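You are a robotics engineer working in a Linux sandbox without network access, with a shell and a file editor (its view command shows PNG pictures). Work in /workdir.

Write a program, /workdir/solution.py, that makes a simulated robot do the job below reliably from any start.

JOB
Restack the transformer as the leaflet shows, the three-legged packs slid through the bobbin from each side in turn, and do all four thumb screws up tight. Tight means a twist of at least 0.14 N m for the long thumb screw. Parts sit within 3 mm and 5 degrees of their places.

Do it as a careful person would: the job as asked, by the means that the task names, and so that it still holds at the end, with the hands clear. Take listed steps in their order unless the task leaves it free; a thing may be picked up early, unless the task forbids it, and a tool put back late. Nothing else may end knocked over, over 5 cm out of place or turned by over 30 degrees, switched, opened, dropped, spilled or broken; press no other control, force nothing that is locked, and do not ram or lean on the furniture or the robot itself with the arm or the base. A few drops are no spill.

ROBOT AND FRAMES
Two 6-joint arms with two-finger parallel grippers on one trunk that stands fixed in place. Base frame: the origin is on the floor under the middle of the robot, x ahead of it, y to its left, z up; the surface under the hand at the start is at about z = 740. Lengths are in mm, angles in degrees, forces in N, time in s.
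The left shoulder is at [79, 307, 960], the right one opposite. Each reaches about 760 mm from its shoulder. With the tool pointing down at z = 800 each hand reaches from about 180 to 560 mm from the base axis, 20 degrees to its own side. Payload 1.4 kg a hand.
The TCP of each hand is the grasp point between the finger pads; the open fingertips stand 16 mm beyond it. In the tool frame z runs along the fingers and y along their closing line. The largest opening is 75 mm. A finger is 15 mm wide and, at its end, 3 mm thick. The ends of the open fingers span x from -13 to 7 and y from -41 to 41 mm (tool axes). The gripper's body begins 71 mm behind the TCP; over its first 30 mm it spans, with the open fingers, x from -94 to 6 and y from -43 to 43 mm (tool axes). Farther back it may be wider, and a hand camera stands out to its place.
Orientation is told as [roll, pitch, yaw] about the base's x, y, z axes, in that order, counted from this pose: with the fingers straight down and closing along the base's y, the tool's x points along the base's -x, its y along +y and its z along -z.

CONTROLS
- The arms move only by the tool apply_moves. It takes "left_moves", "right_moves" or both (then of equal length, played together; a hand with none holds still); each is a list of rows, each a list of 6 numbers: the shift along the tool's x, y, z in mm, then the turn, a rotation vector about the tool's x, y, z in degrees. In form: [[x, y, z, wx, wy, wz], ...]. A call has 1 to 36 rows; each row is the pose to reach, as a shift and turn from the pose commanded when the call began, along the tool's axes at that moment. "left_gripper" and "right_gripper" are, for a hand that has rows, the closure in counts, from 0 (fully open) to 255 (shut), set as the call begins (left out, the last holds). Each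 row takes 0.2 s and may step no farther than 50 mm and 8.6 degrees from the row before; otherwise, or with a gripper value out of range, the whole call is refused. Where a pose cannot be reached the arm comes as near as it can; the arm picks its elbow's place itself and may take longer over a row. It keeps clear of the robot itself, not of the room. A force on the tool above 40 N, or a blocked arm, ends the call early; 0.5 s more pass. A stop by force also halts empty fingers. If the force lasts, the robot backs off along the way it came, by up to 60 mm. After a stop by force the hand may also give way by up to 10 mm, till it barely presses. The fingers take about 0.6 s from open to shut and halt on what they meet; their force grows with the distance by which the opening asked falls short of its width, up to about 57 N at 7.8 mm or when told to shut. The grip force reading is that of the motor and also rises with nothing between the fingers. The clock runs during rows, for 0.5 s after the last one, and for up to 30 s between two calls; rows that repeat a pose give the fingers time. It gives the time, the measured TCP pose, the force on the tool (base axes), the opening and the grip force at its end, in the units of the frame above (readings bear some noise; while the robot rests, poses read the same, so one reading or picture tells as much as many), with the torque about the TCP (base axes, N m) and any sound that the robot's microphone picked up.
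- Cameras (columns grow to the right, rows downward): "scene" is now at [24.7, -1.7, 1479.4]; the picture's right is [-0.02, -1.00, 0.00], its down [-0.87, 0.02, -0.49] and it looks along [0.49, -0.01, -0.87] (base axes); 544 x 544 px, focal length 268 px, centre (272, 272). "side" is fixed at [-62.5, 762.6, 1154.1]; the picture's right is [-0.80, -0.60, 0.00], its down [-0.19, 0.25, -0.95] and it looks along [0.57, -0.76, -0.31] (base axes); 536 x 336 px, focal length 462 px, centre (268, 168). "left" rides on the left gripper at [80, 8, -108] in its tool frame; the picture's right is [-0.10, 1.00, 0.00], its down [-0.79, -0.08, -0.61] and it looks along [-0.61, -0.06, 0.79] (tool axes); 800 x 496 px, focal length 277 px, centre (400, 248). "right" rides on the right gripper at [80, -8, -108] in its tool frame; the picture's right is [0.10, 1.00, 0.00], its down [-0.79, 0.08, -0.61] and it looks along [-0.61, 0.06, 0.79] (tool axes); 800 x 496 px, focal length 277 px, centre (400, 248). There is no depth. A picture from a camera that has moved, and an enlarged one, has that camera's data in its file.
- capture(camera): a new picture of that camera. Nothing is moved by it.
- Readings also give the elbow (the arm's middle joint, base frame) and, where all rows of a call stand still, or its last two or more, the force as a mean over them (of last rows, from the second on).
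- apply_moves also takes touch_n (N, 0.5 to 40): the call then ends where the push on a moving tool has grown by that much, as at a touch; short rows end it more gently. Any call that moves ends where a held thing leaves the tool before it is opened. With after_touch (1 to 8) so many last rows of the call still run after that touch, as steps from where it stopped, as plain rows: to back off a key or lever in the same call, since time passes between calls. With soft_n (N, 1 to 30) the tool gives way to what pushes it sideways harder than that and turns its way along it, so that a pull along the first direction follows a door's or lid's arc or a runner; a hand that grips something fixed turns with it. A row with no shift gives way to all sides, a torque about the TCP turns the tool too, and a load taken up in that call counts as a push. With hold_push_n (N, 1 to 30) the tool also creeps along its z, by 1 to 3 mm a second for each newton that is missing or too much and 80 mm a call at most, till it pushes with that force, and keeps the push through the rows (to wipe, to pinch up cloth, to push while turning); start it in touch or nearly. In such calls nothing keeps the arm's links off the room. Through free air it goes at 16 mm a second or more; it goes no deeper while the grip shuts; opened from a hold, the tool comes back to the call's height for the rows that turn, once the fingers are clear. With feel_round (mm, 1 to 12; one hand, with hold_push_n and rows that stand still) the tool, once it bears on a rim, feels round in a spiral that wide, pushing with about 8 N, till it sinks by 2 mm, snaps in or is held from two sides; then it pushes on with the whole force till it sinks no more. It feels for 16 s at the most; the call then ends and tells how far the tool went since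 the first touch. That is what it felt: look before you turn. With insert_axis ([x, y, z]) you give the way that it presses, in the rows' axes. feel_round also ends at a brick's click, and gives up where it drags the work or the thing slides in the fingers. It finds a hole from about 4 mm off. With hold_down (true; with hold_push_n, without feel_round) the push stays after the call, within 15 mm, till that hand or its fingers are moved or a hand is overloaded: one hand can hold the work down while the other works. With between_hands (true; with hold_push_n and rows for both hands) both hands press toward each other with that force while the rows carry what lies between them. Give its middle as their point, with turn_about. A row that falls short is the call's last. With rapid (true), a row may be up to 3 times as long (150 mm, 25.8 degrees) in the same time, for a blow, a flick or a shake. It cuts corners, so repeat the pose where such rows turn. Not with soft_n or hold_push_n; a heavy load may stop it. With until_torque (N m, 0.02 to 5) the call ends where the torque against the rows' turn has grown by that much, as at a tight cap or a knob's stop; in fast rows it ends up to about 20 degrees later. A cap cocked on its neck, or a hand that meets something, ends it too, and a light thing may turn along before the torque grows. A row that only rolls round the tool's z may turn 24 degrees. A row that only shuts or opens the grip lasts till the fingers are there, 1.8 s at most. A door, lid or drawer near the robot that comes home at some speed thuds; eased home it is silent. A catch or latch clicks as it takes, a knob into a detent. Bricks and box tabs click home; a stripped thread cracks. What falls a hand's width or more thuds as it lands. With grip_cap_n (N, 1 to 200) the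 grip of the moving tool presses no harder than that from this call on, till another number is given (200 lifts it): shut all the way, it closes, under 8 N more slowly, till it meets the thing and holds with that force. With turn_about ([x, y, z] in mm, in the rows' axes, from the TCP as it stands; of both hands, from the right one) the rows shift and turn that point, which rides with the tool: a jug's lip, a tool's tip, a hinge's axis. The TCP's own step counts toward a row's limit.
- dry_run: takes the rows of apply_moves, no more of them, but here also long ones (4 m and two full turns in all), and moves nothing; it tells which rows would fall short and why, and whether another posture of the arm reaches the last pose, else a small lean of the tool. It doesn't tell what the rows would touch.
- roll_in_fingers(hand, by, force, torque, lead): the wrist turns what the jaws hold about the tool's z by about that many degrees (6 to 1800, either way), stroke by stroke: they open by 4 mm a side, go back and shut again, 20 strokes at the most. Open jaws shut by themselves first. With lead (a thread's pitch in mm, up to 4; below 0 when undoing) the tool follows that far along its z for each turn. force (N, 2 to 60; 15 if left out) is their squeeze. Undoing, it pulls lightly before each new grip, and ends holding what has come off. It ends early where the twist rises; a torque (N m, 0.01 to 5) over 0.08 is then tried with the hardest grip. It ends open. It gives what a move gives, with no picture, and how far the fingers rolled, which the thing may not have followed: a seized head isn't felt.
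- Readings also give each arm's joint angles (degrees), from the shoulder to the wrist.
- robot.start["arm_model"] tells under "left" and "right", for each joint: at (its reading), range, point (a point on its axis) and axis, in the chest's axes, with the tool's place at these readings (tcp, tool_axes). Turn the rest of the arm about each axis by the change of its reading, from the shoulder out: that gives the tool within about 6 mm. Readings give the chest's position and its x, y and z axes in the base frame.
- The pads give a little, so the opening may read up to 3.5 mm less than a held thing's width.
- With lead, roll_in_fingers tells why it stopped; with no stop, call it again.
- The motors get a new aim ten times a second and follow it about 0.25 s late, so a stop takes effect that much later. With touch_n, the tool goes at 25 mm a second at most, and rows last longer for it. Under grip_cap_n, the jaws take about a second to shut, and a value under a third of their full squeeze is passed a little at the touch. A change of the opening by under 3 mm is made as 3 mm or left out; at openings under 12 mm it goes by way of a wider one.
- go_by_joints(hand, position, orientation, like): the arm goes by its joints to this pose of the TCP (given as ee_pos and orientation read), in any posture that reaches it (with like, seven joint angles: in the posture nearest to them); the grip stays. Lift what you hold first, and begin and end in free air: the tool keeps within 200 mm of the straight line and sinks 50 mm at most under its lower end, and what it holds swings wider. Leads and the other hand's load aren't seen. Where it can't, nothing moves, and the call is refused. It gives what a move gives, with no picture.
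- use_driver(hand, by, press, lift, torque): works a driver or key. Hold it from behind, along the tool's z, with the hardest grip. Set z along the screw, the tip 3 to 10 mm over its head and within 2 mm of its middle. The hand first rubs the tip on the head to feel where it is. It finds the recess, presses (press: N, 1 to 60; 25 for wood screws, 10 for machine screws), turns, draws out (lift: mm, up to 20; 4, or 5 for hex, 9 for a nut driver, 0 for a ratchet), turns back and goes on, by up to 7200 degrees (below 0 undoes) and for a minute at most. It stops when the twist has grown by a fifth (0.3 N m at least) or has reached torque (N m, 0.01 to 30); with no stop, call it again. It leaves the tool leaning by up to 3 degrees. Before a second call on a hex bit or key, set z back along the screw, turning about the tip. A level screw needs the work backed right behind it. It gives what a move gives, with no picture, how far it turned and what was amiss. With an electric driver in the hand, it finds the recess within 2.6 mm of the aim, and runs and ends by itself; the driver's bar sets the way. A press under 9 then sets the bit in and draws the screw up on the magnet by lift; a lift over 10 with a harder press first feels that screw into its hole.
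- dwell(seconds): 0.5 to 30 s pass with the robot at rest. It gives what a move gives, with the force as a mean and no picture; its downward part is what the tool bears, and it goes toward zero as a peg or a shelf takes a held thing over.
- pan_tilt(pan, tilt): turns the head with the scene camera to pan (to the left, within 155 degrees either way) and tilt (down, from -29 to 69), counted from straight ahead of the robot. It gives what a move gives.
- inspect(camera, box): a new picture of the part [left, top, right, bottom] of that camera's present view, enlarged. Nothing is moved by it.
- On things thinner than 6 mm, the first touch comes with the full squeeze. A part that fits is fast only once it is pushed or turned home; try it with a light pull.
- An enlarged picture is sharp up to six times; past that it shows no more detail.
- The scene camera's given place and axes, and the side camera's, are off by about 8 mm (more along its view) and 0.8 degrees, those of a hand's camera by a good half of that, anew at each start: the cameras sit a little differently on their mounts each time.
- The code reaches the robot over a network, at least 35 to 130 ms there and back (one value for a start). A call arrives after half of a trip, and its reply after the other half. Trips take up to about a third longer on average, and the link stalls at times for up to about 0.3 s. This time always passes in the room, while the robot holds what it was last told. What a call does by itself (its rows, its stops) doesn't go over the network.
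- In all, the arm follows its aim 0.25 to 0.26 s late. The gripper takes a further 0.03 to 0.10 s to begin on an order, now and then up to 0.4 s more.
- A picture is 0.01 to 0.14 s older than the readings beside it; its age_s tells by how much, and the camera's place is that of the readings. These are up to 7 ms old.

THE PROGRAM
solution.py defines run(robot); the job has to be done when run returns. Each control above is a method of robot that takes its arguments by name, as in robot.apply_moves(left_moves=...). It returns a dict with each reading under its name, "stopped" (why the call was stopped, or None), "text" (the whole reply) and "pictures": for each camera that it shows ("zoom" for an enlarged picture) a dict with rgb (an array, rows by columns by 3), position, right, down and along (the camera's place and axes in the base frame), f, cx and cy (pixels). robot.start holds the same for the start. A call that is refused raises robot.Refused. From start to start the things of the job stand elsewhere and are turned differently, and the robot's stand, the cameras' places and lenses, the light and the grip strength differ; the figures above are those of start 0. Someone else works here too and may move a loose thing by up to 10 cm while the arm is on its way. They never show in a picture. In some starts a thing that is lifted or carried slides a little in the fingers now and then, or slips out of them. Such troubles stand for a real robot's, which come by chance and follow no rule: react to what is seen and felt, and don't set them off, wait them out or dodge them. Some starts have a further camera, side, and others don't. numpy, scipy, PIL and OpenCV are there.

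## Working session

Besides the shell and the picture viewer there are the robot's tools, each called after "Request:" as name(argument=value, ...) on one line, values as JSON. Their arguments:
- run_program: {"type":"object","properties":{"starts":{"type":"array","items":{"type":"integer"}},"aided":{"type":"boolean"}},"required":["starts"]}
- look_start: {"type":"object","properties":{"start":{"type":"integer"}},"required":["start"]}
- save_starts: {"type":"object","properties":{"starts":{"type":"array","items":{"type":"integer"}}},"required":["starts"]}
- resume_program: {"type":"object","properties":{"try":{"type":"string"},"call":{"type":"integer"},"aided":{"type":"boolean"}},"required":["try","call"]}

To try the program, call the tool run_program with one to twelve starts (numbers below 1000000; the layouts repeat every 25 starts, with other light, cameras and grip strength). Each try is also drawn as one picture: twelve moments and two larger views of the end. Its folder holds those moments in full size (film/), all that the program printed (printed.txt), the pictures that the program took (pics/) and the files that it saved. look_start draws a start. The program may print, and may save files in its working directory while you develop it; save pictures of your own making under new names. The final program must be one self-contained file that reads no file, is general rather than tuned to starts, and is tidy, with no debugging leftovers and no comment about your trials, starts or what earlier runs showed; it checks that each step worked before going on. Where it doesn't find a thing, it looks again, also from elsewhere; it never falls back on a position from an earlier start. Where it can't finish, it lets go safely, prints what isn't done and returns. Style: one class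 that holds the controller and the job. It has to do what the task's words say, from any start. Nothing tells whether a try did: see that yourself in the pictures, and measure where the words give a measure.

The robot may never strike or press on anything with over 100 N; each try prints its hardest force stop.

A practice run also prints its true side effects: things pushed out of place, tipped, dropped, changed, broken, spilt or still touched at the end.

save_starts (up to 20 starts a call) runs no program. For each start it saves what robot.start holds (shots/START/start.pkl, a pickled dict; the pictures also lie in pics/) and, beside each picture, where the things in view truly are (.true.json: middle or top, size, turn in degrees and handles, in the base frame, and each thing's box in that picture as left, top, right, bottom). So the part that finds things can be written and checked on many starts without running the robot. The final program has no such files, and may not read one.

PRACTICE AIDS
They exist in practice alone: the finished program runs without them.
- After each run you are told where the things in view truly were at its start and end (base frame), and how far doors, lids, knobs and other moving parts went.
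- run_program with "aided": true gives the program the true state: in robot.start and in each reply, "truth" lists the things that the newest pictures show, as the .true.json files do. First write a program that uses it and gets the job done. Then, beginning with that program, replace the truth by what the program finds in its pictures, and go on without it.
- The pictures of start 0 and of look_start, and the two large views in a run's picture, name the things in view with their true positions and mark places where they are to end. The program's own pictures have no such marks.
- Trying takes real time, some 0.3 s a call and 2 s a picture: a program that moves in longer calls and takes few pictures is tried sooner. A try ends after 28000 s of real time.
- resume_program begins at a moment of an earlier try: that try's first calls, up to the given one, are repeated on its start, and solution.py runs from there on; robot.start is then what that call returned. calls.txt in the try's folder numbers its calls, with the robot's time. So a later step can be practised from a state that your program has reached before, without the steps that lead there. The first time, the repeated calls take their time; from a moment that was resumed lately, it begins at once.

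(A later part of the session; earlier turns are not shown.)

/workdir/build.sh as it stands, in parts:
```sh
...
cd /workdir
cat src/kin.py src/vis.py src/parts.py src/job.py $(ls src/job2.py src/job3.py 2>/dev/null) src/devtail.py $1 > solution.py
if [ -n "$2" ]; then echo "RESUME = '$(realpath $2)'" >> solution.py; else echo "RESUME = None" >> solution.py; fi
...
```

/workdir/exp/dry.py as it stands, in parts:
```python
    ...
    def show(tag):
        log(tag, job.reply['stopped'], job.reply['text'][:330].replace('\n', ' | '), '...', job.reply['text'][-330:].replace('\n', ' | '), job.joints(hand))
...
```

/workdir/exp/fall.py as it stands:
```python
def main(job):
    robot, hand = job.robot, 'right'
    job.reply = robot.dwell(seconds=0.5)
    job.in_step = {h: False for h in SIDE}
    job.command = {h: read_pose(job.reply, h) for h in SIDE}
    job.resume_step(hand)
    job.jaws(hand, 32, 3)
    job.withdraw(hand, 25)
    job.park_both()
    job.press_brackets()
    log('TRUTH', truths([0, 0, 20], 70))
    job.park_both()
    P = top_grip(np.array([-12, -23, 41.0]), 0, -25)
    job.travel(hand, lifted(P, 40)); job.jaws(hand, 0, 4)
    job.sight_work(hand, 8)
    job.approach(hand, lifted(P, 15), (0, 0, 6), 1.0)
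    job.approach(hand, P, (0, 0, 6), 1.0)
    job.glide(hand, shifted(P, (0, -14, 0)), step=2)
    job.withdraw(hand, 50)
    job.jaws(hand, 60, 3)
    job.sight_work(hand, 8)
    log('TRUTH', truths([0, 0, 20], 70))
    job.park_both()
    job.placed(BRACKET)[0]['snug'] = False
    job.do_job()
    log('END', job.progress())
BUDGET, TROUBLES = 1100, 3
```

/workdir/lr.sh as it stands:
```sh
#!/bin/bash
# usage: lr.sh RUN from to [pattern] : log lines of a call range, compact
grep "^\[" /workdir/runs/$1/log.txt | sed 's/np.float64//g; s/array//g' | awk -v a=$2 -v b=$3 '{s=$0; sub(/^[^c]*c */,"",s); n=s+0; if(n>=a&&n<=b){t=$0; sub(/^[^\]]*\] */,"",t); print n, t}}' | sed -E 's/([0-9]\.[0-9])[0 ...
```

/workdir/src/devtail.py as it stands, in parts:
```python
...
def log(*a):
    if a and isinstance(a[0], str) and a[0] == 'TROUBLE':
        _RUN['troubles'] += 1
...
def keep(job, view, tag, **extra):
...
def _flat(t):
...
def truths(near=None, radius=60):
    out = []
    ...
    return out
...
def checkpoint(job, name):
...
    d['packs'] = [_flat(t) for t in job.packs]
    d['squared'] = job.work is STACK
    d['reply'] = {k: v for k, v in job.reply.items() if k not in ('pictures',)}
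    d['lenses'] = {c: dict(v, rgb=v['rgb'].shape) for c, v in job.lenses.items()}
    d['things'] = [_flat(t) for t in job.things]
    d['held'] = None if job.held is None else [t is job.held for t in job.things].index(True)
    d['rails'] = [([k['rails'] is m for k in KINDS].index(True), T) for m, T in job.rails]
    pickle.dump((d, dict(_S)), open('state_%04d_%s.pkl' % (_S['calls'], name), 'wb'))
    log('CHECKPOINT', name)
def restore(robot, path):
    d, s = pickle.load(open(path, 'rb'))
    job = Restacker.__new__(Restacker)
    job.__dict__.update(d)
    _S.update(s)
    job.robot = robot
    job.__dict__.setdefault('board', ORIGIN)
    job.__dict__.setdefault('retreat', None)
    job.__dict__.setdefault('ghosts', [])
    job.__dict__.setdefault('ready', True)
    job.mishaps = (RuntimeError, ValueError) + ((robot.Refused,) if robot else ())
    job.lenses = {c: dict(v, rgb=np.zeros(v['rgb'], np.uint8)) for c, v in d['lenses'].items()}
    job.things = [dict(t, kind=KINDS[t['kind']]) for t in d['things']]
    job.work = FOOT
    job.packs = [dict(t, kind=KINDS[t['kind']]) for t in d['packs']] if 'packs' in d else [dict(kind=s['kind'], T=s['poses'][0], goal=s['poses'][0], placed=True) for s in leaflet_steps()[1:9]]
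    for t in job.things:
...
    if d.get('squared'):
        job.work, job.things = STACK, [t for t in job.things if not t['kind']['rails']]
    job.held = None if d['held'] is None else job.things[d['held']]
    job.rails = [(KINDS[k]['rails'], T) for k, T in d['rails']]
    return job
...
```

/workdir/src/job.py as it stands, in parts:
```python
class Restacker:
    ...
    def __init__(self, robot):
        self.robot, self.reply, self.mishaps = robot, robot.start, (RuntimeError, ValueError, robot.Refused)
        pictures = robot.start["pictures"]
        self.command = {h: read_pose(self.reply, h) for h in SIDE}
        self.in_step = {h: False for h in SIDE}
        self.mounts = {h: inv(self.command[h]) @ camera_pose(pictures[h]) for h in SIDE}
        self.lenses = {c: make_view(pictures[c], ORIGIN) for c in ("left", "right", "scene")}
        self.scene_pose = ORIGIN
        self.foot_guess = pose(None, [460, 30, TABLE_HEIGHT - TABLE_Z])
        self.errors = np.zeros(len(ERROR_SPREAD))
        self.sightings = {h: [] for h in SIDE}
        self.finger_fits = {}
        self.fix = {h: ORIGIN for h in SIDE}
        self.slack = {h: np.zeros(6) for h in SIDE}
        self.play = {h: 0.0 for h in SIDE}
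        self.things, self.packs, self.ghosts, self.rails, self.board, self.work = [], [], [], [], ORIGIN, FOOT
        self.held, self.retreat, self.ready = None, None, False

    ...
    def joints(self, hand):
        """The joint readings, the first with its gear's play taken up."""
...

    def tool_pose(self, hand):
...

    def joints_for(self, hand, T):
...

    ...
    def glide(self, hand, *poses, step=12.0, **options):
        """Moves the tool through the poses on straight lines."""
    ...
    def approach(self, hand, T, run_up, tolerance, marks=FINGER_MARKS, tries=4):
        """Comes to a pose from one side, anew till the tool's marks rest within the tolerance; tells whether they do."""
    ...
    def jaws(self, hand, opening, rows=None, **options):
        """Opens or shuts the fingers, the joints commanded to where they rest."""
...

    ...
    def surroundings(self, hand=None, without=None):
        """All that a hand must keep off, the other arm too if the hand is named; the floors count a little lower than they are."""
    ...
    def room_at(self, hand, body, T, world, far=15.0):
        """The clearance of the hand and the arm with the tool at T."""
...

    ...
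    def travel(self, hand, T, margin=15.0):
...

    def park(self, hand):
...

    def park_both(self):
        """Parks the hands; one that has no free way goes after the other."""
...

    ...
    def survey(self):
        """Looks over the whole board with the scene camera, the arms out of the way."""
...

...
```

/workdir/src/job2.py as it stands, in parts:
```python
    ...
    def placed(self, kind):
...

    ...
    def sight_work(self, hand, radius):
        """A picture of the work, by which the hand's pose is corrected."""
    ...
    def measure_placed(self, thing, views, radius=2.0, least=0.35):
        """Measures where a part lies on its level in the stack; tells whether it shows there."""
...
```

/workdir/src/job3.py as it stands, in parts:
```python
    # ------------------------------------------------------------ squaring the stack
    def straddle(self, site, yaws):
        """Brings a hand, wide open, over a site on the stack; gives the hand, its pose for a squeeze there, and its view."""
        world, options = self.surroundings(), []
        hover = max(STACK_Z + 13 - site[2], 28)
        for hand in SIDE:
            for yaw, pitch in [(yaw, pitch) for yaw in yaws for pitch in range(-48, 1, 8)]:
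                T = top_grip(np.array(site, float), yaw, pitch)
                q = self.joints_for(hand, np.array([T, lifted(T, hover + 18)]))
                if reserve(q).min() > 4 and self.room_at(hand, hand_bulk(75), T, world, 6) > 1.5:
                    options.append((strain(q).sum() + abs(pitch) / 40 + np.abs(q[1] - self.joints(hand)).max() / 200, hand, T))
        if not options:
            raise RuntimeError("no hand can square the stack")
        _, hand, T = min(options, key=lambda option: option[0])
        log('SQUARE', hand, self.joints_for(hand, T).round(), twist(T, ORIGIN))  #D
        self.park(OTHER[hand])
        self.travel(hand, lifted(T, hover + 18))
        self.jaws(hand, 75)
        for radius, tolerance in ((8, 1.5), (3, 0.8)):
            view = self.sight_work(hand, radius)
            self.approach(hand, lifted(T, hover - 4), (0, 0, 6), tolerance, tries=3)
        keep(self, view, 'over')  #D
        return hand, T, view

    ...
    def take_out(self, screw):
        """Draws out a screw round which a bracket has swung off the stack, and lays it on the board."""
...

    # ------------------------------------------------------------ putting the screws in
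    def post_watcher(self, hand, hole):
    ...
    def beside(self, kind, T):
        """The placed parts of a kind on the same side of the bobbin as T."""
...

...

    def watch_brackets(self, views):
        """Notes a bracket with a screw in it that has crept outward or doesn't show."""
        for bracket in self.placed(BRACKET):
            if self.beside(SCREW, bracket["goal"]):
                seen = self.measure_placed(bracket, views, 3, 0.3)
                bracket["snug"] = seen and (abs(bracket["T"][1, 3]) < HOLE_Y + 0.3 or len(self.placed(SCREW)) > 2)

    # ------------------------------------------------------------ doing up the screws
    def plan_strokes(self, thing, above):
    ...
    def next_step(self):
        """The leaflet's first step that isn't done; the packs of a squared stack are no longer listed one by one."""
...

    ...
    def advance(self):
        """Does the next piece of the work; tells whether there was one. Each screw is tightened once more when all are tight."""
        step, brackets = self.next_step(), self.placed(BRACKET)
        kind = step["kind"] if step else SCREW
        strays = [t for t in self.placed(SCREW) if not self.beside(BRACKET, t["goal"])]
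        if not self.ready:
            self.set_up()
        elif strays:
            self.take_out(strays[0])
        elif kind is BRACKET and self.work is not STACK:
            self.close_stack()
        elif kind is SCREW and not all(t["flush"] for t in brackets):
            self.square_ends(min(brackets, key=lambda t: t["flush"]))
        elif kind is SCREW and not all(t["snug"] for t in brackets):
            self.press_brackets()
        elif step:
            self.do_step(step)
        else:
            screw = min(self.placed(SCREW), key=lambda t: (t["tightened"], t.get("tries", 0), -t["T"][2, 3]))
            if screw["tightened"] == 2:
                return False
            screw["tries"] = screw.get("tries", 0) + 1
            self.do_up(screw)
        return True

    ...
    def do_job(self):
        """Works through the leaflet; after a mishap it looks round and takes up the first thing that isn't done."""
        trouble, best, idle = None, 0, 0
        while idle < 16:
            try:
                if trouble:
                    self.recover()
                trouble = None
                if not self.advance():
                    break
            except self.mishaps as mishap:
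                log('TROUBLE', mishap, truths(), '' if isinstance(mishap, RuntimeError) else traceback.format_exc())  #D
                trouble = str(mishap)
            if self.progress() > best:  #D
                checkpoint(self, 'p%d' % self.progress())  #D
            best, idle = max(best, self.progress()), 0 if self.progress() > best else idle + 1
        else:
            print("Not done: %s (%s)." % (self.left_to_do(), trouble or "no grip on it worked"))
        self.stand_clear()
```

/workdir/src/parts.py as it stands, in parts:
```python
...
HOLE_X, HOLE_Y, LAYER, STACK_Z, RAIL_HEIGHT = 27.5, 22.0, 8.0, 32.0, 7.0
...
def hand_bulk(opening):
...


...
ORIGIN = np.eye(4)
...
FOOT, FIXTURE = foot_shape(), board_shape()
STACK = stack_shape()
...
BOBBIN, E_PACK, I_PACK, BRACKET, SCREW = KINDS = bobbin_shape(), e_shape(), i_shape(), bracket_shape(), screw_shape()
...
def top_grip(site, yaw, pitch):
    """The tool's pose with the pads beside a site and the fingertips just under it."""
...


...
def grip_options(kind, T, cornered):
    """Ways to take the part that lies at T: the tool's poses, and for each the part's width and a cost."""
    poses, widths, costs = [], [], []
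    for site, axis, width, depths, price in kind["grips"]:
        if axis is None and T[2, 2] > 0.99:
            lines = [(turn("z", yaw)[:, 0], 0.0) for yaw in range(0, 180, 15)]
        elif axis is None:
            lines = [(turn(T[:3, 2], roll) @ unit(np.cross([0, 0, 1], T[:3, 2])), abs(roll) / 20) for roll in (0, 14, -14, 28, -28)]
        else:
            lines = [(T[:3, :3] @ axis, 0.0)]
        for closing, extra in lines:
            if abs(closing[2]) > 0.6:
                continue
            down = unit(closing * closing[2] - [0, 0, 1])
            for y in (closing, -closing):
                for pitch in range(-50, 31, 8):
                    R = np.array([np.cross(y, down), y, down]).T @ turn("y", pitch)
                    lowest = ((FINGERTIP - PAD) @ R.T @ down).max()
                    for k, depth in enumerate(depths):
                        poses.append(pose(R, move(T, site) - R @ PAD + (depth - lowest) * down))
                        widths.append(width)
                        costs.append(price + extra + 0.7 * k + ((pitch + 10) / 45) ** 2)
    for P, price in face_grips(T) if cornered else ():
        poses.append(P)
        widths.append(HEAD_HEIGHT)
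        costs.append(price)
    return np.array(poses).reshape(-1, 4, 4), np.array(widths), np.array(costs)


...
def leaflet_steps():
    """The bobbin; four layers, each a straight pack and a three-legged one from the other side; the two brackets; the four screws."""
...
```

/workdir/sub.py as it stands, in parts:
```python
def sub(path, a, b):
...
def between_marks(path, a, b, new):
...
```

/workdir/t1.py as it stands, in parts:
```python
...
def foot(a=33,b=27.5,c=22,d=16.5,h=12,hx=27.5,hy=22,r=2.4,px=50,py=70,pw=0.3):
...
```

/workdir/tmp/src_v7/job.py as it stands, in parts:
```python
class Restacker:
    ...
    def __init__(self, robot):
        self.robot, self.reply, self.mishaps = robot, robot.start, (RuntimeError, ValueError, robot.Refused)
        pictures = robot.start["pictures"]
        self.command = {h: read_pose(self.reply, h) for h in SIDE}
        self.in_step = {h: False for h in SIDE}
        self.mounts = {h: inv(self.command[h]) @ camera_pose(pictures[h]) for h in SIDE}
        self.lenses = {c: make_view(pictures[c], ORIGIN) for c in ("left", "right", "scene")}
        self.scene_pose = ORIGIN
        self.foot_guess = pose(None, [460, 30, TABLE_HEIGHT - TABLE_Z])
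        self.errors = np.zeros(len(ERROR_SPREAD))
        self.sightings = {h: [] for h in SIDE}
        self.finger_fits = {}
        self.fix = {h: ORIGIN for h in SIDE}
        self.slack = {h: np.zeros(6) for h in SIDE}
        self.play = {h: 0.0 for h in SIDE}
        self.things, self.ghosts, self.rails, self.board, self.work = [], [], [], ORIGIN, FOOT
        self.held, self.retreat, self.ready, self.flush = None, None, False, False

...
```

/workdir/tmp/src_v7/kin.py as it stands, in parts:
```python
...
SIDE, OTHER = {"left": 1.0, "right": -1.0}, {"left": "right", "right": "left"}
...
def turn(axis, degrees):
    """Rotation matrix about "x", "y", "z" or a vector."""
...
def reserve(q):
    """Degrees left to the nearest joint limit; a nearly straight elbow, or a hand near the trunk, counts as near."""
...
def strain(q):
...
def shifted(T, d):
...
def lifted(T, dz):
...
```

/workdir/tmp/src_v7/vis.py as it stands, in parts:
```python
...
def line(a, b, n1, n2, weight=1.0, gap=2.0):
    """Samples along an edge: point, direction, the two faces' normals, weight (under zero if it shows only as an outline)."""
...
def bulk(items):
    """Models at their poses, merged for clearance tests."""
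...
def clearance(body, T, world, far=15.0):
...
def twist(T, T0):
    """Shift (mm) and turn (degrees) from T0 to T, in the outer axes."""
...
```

View /workdir/tmp/a.png

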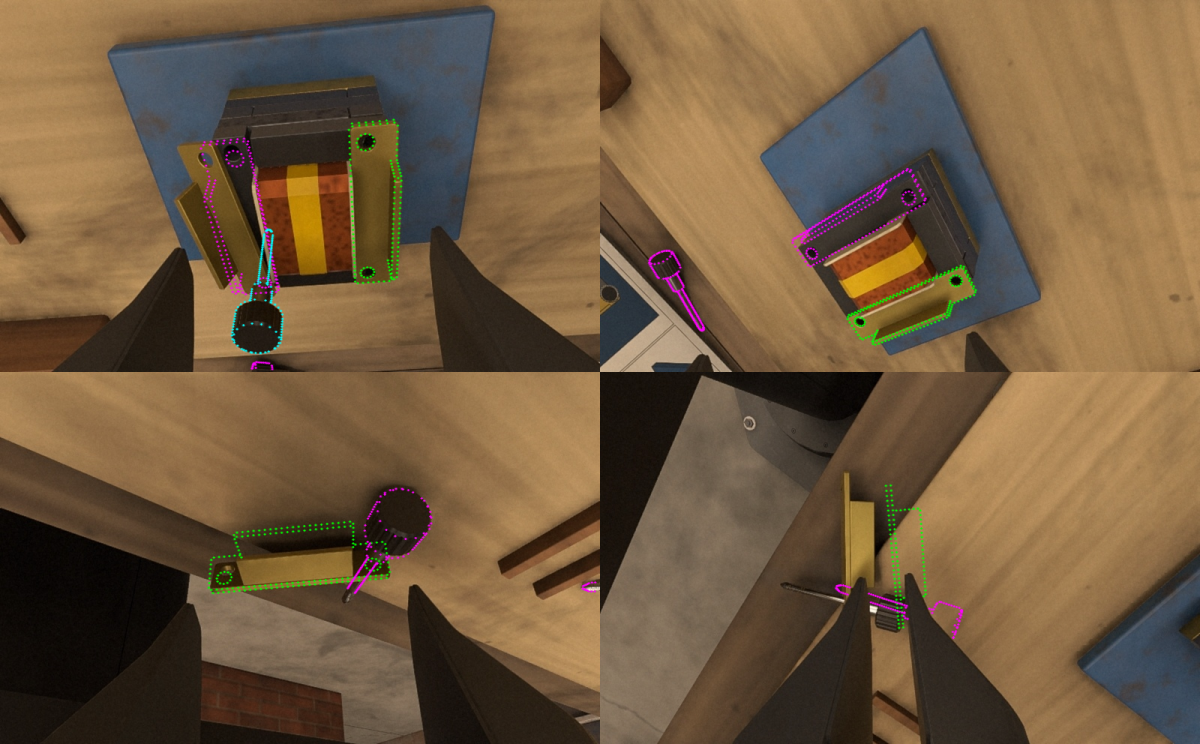

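```bash
cd /workdir && python3 - <<'E'
from sub import *
between_marks('job3.py','    def straddle(','    # ------------------------------------------------------------ putting the screws in','''    def come_over(self, sites, yaws, opening=75):
        """Brings a hand over the first of some sites at the stack; gives the hand, its poses at the sites, and its view."""
        world, options = self.surroundings(), []
        hover = max(STACK_Z + 13 - sites[0][2], 32)
        for hand in SIDE:
            for yaw, pitch in [(yaw, pitch) for yaw in yaws for pitch in range(-48, 1, 8)]:
                poses = [top_grip(np.array(site, float), yaw, pitch) for site in sites]
                q = self.joints_for(hand, np.array(poses + [lifted(poses[0], hover + 18)]))
                if reserve(q).min() > 4 and all(self.room_at(hand, hand_bulk(opening), T, world, 6) > 1.5 for T in poses):
                    options.append((strain(q).sum() + abs(pitch) / 40 + np.abs(q[-1] - self.joints(hand)).max() / 200, hand, poses))
        if not options:
            raise RuntimeError("no hand can square the stack")
        _, hand, poses = min(options, key=lambda option: option[0])
        log('SQUARE', hand, self.joints_for(hand, poses[0]).round(), twist(poses[0], ORIGIN))  #D
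        self.park(OTHER[hand])
        self.travel(hand, lifted(poses[0], hover + 18))
        self.jaws(hand, opening)
        for radius, tolerance in ((8, 1.5), (3, 0.8)):
            view = self.sight_work(hand, radius)
            self.approach(hand, lifted(poses[0], hover - 4), (0, 0, 6), tolerance, tries=3)
        keep(self, view, 'over')  #D
        return hand, poses, view

    def squeeze(self, hand, T, width, force=25):
        """Presses the stack from both sides, to that width at the most; gives a view of it from above."""
        above = self.tool_pose(hand)[2, 3] + 13 - T[2, 3]
        self.approach(hand, T, (0, 0, 6), 0.7, tries=3)
        found = self.jaws(hand, 0, 8, grip_cap_n=force)
        log('  squeezed', found, self.reply[hand + "_grip_force"], truths([0, 0, 36], 26))  #D
        self.jaws(hand, 75, 3)
        self.glide(hand, lifted(T, above), step=10)
        if found > width:
            raise RuntimeError("the stack doesn't close up")
        return self.sight_work(hand, 5)

    def close_stack(self):
        """Presses each straight pack and its three-legged one together; from then on the packs count as one body with the foot."""
        hand, (T,), _ = self.come_over([(0, 0, -1)], (0,))
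        view = self.squeeze(hand, T, 56.5)
        self.things, self.work = [t for t in self.things if not t["kind"]["rails"]], STACK
        self.measure_placed(self.placed(BOBBIN)[0], [view])

    def square_ends(self, bracket):
        """Brings the ends of the packs and of a bracket flush, so that their holes are in line."""
        hand, (T,), _ = self.come_over([(0, 0.9 * bracket["goal"][1, 3], -1)], (90, -90))
        bracket["T"][0, 3] *= 0.5
        self.measure_placed(bracket, [self.squeeze(hand, T, 67.5)], 3)
        bracket["flush"] = True

    def press_brackets(self):
        """Presses the brackets against the bobbin, since they lie close to tipping off the stack, and sees to one that has tipped."""
        screws, brackets = self.placed(SCREW), [t for t in self.placed(BRACKET) if len(self.beside(SCREW, t["goal"])) < 2]
        hand, (T,), view = self.come_over([(-10 if screws else 0, 0, STACK_Z + 6)], (0,))
        for bracket in brackets:
            if not (self.measure_placed(bracket, [view], 3) or self.measure_placed(bracket, [self.sight_work(hand, 5)], 5, 0.32)):
                if self.beside(SCREW, bracket["goal"]):
                    return self.push_back(bracket)
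                bracket["placed"] = False
                return self.survey()
        if len(brackets) == 2:
            view = self.squeeze(hand, T, 64.5, 12)
            keep(self, view, 'pressed')  #D
        for bracket in brackets:
            self.measure_placed(bracket, [view], 3)
            bracket["snug"] = True

    def push_back(self, bracket):
        """Sweeps the shut fingers along a bracket that has swung off the stack about its one screw."""
        side, bracket["T"] = np.sign(bracket["goal"][1, 3]), np.array(bracket["goal"])
        hand, path, _ = self.come_over([(x, y * side, 25) for x, y in ((35, 68), (0, 55), (-12, 47))], (0,), 0)
        onward = clearance(hand_bulk(0), path[-1], bulk([(BRACKET, bracket["goal"])])) + 2
        self.glide(hand, *path, step=5)
        self.glide(hand, shifted(path[-1], (0, -side * onward, 0)), step=1.5)
        log('  pushed', onward, twist(self.tool_pose(hand), path[-1]))  #D
        self.glide(hand, path[-1], lifted(path[-1], 45), step=6)
        bracket["snug"] = False

''')
between_marks('job3.py','    def watch_brackets(','    # ------------------------------------------------------------ doing up','''    def watch_brackets(self, views):
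        """Notes a bracket with one screw in it that has crept outward or doesn't show."""
        for bracket in self.placed(BRACKET):
            if len(self.beside(SCREW, bracket["goal"])) == 1:
                seen = self.measure_placed(bracket, views, 3, 0.3)
                bracket["snug"] = seen and (abs(bracket["T"][1, 3]) < HOLE_Y + 0.3 or len(self.placed(SCREW)) > 2)

''')
sub('job3.py','''        strays = [t for t in self.placed(SCREW) if not self.beside(BRACKET, t["goal"])]
''','')
sub('job3.py','''        elif strays:
            self.take_out(strays[0])
''','')
sub('job3.py','''        kind = step["kind"] if step else SCREW
''','''        kind = step and step["kind"]
''')
sub('job3.py','while idle < 16:','while idle < 14:')
sub('job.py','self.things, self.packs, self.ghosts, self.rails, self.board, self.work = [], [], [], [], ORIGIN, FOOT','self.things, self.ghosts, self.rails, self.board, self.work = [], [], [], ORIGIN, FOOT')
sub('parts.py','''        if axis is None and T[2, 2] > 0.99:
            lines = [(turn("z", yaw)[:, 0], 0.0) for yaw in range(0, 180, 15)]
        elif axis is None:
''','''        if axis is None:
''')
sub('devtail.py',"\n    d['packs'] = [_flat(t) for t in job.packs]","")
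sub('devtail.py',"""    job.packs = [dict(t, kind=KINDS[t['kind']]) for t in d['packs']] if 'packs' in d else [dict(kind=s['kind'], T=s['poses'][0], goal=s['poses'][0], placed=True) for s in leaflet_steps()[1:9]]
""","")
s=open('exp/fall.py').read()
s=s.replace("    job.press_brackets()\n    log('TRUTH', truths([0, 0, 20], 70))\n    job.park_both()\n","").replace("(0, -14, 0)","(0, -24, 0)").replace("    job.do_job()\n","    while job.next_step() and not all(t['snug'] for t in job.placed(BRACKET)):\n        job.advance()\n    log('TRUTH', truths([0, 0, 36], 30))\n    while len(job.placed(SCREW)) < 2:\n        job.advance()\n    log('TRUTH', truths([0, 0, 36], 40))\n").replace("1100, 3","700, 3")
open('exp/fall.py','w').write(s)
E
./build.sh exp/fall.py runs/035_start12/state_0415_p15.pkl
```

```text
(no output)
```

Request:
resume_program(try="035_start12", call=411, aided=true)

```text
start 12: the program ran to its end; ended at 1082 s after 225 calls; force stops 0; side effects: tf screw0 is still touched; picture: runs/039_start12/film.png
truly, at the start (base frame, mm): wound bobbin middle [282.0, 132.0, 779.0], turned -5.0 degrees; straight core pack middle [315.0, 285.0, 763.0], turned -90.0 degrees; three-legged core pack middle [315.0, -135.0, 763.0], turned -90.0 degrees; straight core pack middle [315.0, -225.0, 763.0], turned -90.0 degrees; three-legged core pack middle [315.0, 195.0, 763.0], turned 90.0 degrees; straight core pack middle [420.0, 285.0, 763.0], turned -90.0 degrees; three-legged core pack middle [420.0, -135.0, 763.0], turned -90.0 degrees; straight core pack middle [420.0, -225.0, 763.0], turned -90.0 degrees; three-legged core pack middle [420.0, 195.0, 763.0], turned 90.0 degrees; clamp bracket middle [540.0, -345.0, 759.0], turned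 -72.0 degrees; clamp bracket middle [368.0, 322.0, 759.0], turned -89.0 degrees; long thumb screw middle [327.0, -194.0, 758.0], turned -150.0 degrees; long thumb screw middle [480.0, -278.0, 758.0], turned 58.0 degrees; long thumb screw middle [549.0, -288.0, 755.0], turned 16.0 degrees; long thumb screw middle [590.0, 2.0, 746.0], turned -24.0 degrees; transformer parts board middle [400.0, 30.0, 766.0], turned -90.0 degrees
truly, at the end (base frame, mm): wound bobbin middle [410.0, 30.0, 791.0], turned 90.0 degrees; straight core pack middle [410.0, 52.0, 794.0], turned 90.0 degrees; straight core pack middle [410.0, 8.0, 802.0], turned 90.0 degrees; three-legged core pack middle [410.0, 36.0, 802.0], turned 90.0 degrees; straight core pack middle [410.0, 52.0, 778.0], turned -90.0 degrees; three-legged core pack middle [410.0, 36.0, 786.0], turned 90.0 degrees; clamp bracket middle [409.0, 6.0, 813.0], turned -90.0 degrees; clamp bracket middle [409.0, 54.0, 813.0], turned 90.0 degrees; long thumb screw middle [436.0, 53.0, 869.0], turned -105.0 degrees; long thumb screw middle [437.0, 8.0, 806.0], turned -127.0 degrees; long thumb screw middle [550.0, -288.0, 755.0], turned 33.0 degrees; long thumb screw middle [590.0, 2.0, 746.0], turned -24.0 degrees; transformer foot middle [410.0, 30.0, 763.0], turned -90.0 degrees; transformer parts board middle [400.0, 30.0, 766.0], turned -90.0 degrees; transformer leaflet middle [699.0, 101.0, 873.0], turned -86.0 degrees; towel middle [423.0, 750.0, 760.0], its own corners [[353.0, 792.0, 741.0], [311.0, 698.0, 756.0], [568.0, 709.0, 741.0], [519.0, 838.0, 741.0]], 28% lying open
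solution.py", line 982, in follow
    return self.send(hand, angles, **options)
           ~~~~~~~~~^^^^^^^^^^^^^^^^^^^^^^^^^
  File "solution.py", line 964, in send
    self.reply = self.robot.apply_moves(**{hand + "_moves": rows}, **options)
                 ~~~~~~~~~~~~~~~~~~~~~~^^^^^^^^^^^^^^^^^^^^^^^^^^^^^^^^^^^^^^
  File "solution.py", line 2377, in call
    raise Enough()
<run_path>.Enough
```

```bash
cd /workdir; cp -r src tmp/src_v8; wc -l src/*.py; ./lr.sh 039_start12 415 700 "TRUTH|SQUARE|placed|pushed|squeezed|STEP|lower|centred|TROUB" | head -100
```

```text
   110 src/devtail.py
   545 src/job.py
   520 src/job2.py
   415 src/job3.py
   144 src/kin.py
   302 src/parts.py
   410 src/vis.py
  2446 total
434 TRUTH ['woun 0 0 17 y90 t0', 'stra 0 22 20 y90 t0', 'thre 0 -6 20 y-90 t0', 'stra 0 -22 28 y91 t0', 'thre 0 6 28 y90 t0', 'str
435 SQUARE left [-37. 43. 80. 50. 85. -37.] [-11.7 0. 51.4 0. 172. 0. ]
441 placed bracket 0.5 147 [-1.1 -0.1 -0.2 ]
441 placed bracket 0.2 161 [-0.7 -1.4 -0. ]
442 placed bracket 0.2 154 [-0.7 -1.4 -0.0]
442 SQUARE right [35. 44. 81. 40. 97. 33.] [31.5 -68. 38.8 0. 164. 0. ]
453 pushed 9.7 [2.0 2.8 0.9 -2.1 -1.0 0.3]
454 SQUARE left [-37. 43. 80. 50. 85. -37.] [-11.7 0. 51.4 0. 172. 0. ]
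461 placed bracket 0.5 147 [-1.0 0.2 -0.1]
461 placed bracket 0.2 128 [-1.0 1.0 -0.4]
462 placed bracket 0.2 129 [-1.6 1.3 0.1]
462 SQUARE right [35. 44. 81. 40. 97. 33.] [31.5 -68. 38.8 0. 164. 0. ]
473 pushed 9.7 [-0.9 4.1 0.5 -1.5 -0.2 0.5 ]
474 SQUARE left [-37. 43. 80. 50. 85. -37.] [-11.7 0. 51.4 0. 172. 0. ]
483 placed bracket 0.5 147 [-1. 0.2 -0.0]
483 placed bracket 0.2 172 [0.2 -3. 0.5]
484 placed bracket 0.2 168 [0.7 -4.2 0.4 ]
484 SQUARE right [35. 44. 81. 40. 97. 33.] [31.5 -68. 38.8 0. 164. 0. ]
494 pushed 9.7 [-0.6 4.3 -0.8 -1.5 -0.1 0.0]
495 SQUARE left [-37. 43. 80. 50. 85. -37.] [-11.7 0. 51.4 0. 172. 0. ]
504 placed bracket 0.5 147 [-1.0 0.3 -0.1]
504 placed bracket 0.2 172 [0.5 -3.0 0.4]
505 placed bracket 0.2 171 [0.2 -4.3 1. ]
505 SQUARE right [35. 44. 81. 40. 97. 33.] [31.5 -68. 38.8 0. 164. 0. ]
514 pushed 9.7 [-2.7 4.9 0.2 -1.1 0.3 0.2]
515 SQUARE left [-37. 43. 80. 50. 85. -37.] [-11.7 0. 51.4 0. 172. 0. ]
523 placed bracket 0.5 147 [-1.0 0.2 -0.1]
523 placed bracket 0.2 172 [0.5 -2.9 0.4]
524 placed bracket 0.2 168 [0.6 -4.2 0.5 ]
524 SQUARE right [35. 44. 81. 40. 97. 33.] [31.5 -68. 38.8 0. 164. 0. ]
534 pushed 9.7 [-1. 5.1 -0.1 -1.1 -0.1 0.1]
535 SQUARE left [-37. 43. 80. 50. 85. -37.] [-11.7 0. 51.4 0. 172. 0. ]
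542 placed bracket 0.5 147 [-1.0 0.2 -0.0]
542 placed bracket 0.2 172 [-0.2 -2.7 0.1]
543 placed bracket 0.2 170 [0.6 -3.9 -0.0]
543 SQUARE right [35. 44. 81. 40. 97. 33.] [31.5 -68. 38.8 0. 164. 0. ]
552 pushed 9.7 [-1.8 5.8 0.7 -1.0 0.3 0.3]
553 SQUARE left [-37. 43. 80. 50. 85. -37.] [-11.7 0. 51.4 0. 172. 0. ]
560 placed bracket 0.5 147 [-0.9 0.2 -0.0]
560 placed bracket 0.2 172 [-0.2 -2.2 -0.9 ]
561 placed bracket 0.3 174 [-0.2 -3.8 0.7]
561 SQUARE right [35. 44. 81. 40. 97. 33.] [31.5 -68. 38.8 0. 164. 0. ]
570 pushed 9.7 [-1.4 6.3 0.7 -0.9 0.2 0.3]
571 SQUARE left [-37. 43. 80. 50. 85. -37.] [-11.7 0. 51.4 0. 172. 0. ]
578 placed bracket 0.5 147 [-1.0 0.2 -0.1]
578 placed bracket 0.2 174 [-0.3 -2.4 -0.2]
579 placed bracket 0.2 172 [-0.3 -2.4 -0.3]
579 SQUARE right [35. 44. 81. 40. 97. 33.] [31.5 -68. 38.8 0. 164. 0. ]
590 pushed 9.7 [-1.2 6.8 -0.1 -0.5 0.0 0.1]
591 SQUARE left [-37. 43. 80. 50. 85. -37.] [-11.7 0. 51.4 0. 172. 0. ]
600 placed bracket 0.5 147 [-1.0 0.2 -0.1]
600 placed bracket 0.2 173 [-0.2 -2.3 -0.5]
601 placed bracket 0.3 174 [-0.6 -3.9 0.8]
601 SQUARE right [35. 44. 81. 40. 97. 33.] [31.5 -68. 38.8 0. 164. 0. ]
613 pushed 9.7 [-0.2 10.1 0.9 -0.0 0.0 0.2]
614 SQUARE left [-37. 43. 80. 50. 85. -37.] [-11.7 0. 51.4 0. 172. 0. ]
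621 placed bracket 0.5 147 [-1.0 0.2 -0.0]
621 placed bracket 0.4 127 [-0.8 0.5 -0.6]
625 squeezed 61.7 8.9 ['woun 0 0 17 y90 t0', 'thre 0 -5 20 y-90 t0', 'stra 0 -22 28 y90 t0', 'thre 0 6 28 y90 t0', 'thre 0 6 12 y9
628 placed bracket 0.5 122 [-1.1 -0.8 -0.3]
628 placed bracket 0.4 124 [-0.8 0.4 -0.5]
628 TRUTH ['woun 0 0 17 y90 t0', 'stra 0 22 20 y90 t0', 'thre 0 -5 20 y-90 t0', 'stra 0 -22 28 y90 t0', 'thre 0 6 28 y90 t0', 'thr
628 STEP thumb screw right 3.4 [-60.8 -239.6 -11.5 23.7 78.9 -28.1] [6. 39. 107. 44. 79. 39.] [28. 37. 107. -14. 34. -36.]
```

```bash
cd /workdir; cat exp/fall.py; cat exp/full.py; cat build.sh; cat src/devtail.py
```

```text
def main(job):
    robot, hand = job.robot, 'right'
    job.reply = robot.dwell(seconds=0.5)
    job.in_step = {h: False for h in SIDE}
    job.command = {h: read_pose(job.reply, h) for h in SIDE}
    job.resume_step(hand)
    job.jaws(hand, 32, 3)
    job.withdraw(hand, 25)
    job.park_both()
    P = top_grip(np.array([-12, -23, 41.0]), 0, -25)
    job.travel(hand, lifted(P, 40)); job.jaws(hand, 0, 4)
    job.sight_work(hand, 8)
    job.approach(hand, lifted(P, 15), (0, 0, 6), 1.0)
    job.approach(hand, P, (0, 0, 6), 1.0)
    job.glide(hand, shifted(P, (0, -24, 0)), step=2)
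    job.withdraw(hand, 50)
    job.jaws(hand, 60, 3)
    job.sight_work(hand, 8)
    log('TRUTH', truths([0, 0, 20], 70))
    job.park_both()
    job.placed(BRACKET)[0]['snug'] = False
    while job.next_step() and not all(t['snug'] for t in job.placed(BRACKET)):
        job.advance()
    log('TRUTH', truths([0, 0, 36], 30))
    while len(job.placed(SCREW)) < 2:
        job.advance()
    log('TRUTH', truths([0, 0, 36], 40))
    log('END', job.progress())
BUDGET, TROUBLES = 700, 3
def main(job):
    job.do_job()
    log('END', job.progress())
BUDGET, TROUBLES = 5700, 8
#!/bin/bash
# usage: build.sh main_file [state.pkl]
cd /workdir
cat src/kin.py src/vis.py src/parts.py src/job.py $(ls src/job2.py src/job3.py 2>/dev/null) src/devtail.py $1 > solution.py
if [ -n "$2" ]; then echo "RESUME = '$(realpath $2)'" >> solution.py; else echo "RESUME = None" >> solution.py; fi
python3 -m py_compile solution.py && python3 -m pyflakes solution.py 2>/dev/null
true


# ---- development only
import time, pickle, traceback, os
np.set_printoptions(precision=2, suppress=True, linewidth=200)
_LOG = open('log.txt', 'w')
_T0 = time.time()
_S = {'calls': 0, 'clock': 0.0, 'truth': {}, 'kept': 0}
BUDGET, TROUBLES = 1e9, 1000
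_RUN = {'troubles': 0}
class Enough(Exception):
    pass
def log(*a):
    if a and isinstance(a[0], str) and a[0] == 'TROUBLE':
        _RUN['troubles'] += 1
    print('[%4d c%4d t%4d cpu%4d]' % (time.time() - _T0, _S['calls'], _S['clock'], time.process_time()), *a, file=_LOG, flush=True)
def keep(job, view, tag, **extra):
    _S['kept'] += 1
    d = {k: v for k, v in view.items() if k != 'cache'}
    d['rgb'] = cv2.imencode('.jpg', view['rgb'], [cv2.IMWRITE_JPEG_QUALITY, 96])[1]
    d.update(extra, tag=tag, call=_S['calls'], tools={h: job.tool_pose(h) for h in SIDE}, mounts={h: job.mount(h) for h in SIDE},
             things=[dict(_flat(t), T=job.pose_of(t)) for t in job.things], held=None if job.held is None else _flat(job.held), truth=_S.get('last_truth'), foot=_S.get('foot'),
             reply={k: v for k, v in job.reply.items() if k not in ('pictures', 'text', 'arm_model', 'truth')})
    with open('views.pkl', 'ab') as f:
        pickle.dump(d, f)
def trace(job, hand, T, attempt):
    with open('trace.txt', 'a') as f:
        print(_S['calls'], int(hand == 'left'), attempt, *np.r_[job.joints_for(hand, T), job.joints(hand), inverse(hand, job.command[hand]), twist(T, job.tool_pose(hand))].round(3), file=f)
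def _flat(t):
    return dict(t, kind=[k is t['kind'] for k in KINDS].index(True))
class Counted:
    def __init__(self, robot):
        self._r, self.start, self.Refused = robot, robot.start, robot.Refused
        for t in robot.start.get('truth', []):
            if 'board' in t['name']:
                _S['foot'] = np.array([t['centre'][0] + 10, t['centre'][1], 774.0])
    def __getattr__(self, name):
        f = getattr(self._r, name)
        def call(**k):
            if time.time() - _RUN.setdefault('t0', time.time()) > BUDGET or _RUN['troubles'] > TROUBLES:
                raise Enough()
            _S['calls'] += 1
            r = f(**k)
            if 'first' not in _RUN:
                _RUN.update(first=1, t0=time.time())
            _S['clock'] = r.get('clock', _S['clock'])
            if r.get('truth'):
                _S['last_truth'] = r['truth']
                for t in r['truth']:
                    if 'foot' not in _S and ('board' in t['name'] or 'foot' in t['name']):
                        _S['foot'] = np.array([t['centre'][0] + 10 * ('board' in t['name']), t['centre'][1], 774.0])
            for line in r.get('text', '').split('\n'):
                if any(w in line.lower() for w in ('sound', 'heard', 'thud', 'click', 'crack')):
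                    log('SOUND', line[:200])
            return r
        return call
def truths(near=None, radius=60):
    out = []
    for t in _S.get('last_truth') or []:
        p = np.array(t['centre']) - _S.get('foot', 0)
        if 'board' not in t['name'] and (near is None or np.linalg.norm(p - near) < radius):
            out.append('%s %d %d %d y%d t%d' % (t['name'][:4], *p, t.get('yaw') or 0, t.get('tilt') or 0))
    return out
def tell(job, c, z, yaw, tag):
    r, hand = job.reply, c['hand']
    head = np.r_[c['axis'], z]
    T = top_grip(head, yaw, c['pitch'])
    truth = _S.get('last_truth') or []
    t = [(x['centre'][2], x['yaw']) for x in truth if 'long' in x['name'] and np.linalg.norm(np.array(x['centre'][:2]) - _S.get('foot', np.zeros(3))[:2] - head[:2]) < 20]
    f = [(x['centre'][:2], x['yaw']) for x in truth if 'foot' in x['name']]
    log('   ' + tag, round(yaw), 'ax %.2f' % job.twist_felt(c), 'o', r[hand + '_opening'], r[hand + '_grip_force'], 'miss', twist(job.tool_pose(hand), T).round(1), t, f)
def checkpoint(job, name):
    d = {k: v for k, v in job.__dict__.items() if k not in ('robot', 'things', 'held', 'rails', 'work', 'mishaps', 'packs')}
    d['squared'] = job.work is STACK
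    d['reply'] = {k: v for k, v in job.reply.items() if k not in ('pictures',)}
    d['lenses'] = {c: dict(v, rgb=v['rgb'].shape) for c, v in job.lenses.items()}
    d['things'] = [_flat(t) for t in job.things]
    d['held'] = None if job.held is None else [t is job.held for t in job.things].index(True)
    d['rails'] = [([k['rails'] is m for k in KINDS].index(True), T) for m, T in job.rails]
    pickle.dump((d, dict(_S)), open('state_%04d_%s.pkl' % (_S['calls'], name), 'wb'))
    log('CHECKPOINT', name)
def restore(robot, path):
    d, s = pickle.load(open(path, 'rb'))
    job = Restacker.__new__(Restacker)
    job.__dict__.update(d)
    _S.update(s)
    job.robot = robot
    job.__dict__.setdefault('board', ORIGIN)
    job.__dict__.setdefault('retreat', None)
    job.__dict__.setdefault('ghosts', [])
    job.__dict__.setdefault('ready', True)
    job.mishaps = (RuntimeError, ValueError) + ((robot.Refused,) if robot else ())
    job.lenses = {c: dict(v, rgb=np.zeros(v['rgb'], np.uint8)) for c, v in d['lenses'].items()}
    job.things = [dict(t, kind=KINDS[t['kind']]) for t in d['things']]
    job.work = FOOT
    for t in job.things:
        t.setdefault('flush', d.get('flush', False) and t['kind'] is BRACKET), t.setdefault('snug', False), t.setdefault('doubted', False)
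    if d.get('squared'):
        job.work, job.things = STACK, [t for t in job.things if not t['kind']['rails']]
    job.held = None if d['held'] is None else job.things[d['held']]
    job.rails = [(KINDS[k]['rails'], T) for k, T in d['rails']]
    return job
def run(robot):
    robot = Counted(robot)
    try:
        job = restore(robot, RESUME) if RESUME else Restacker(robot)
        main(job)
    except Exception:
        log(traceback.format_exc())
        print(traceback.format_exc()[-400:])
```

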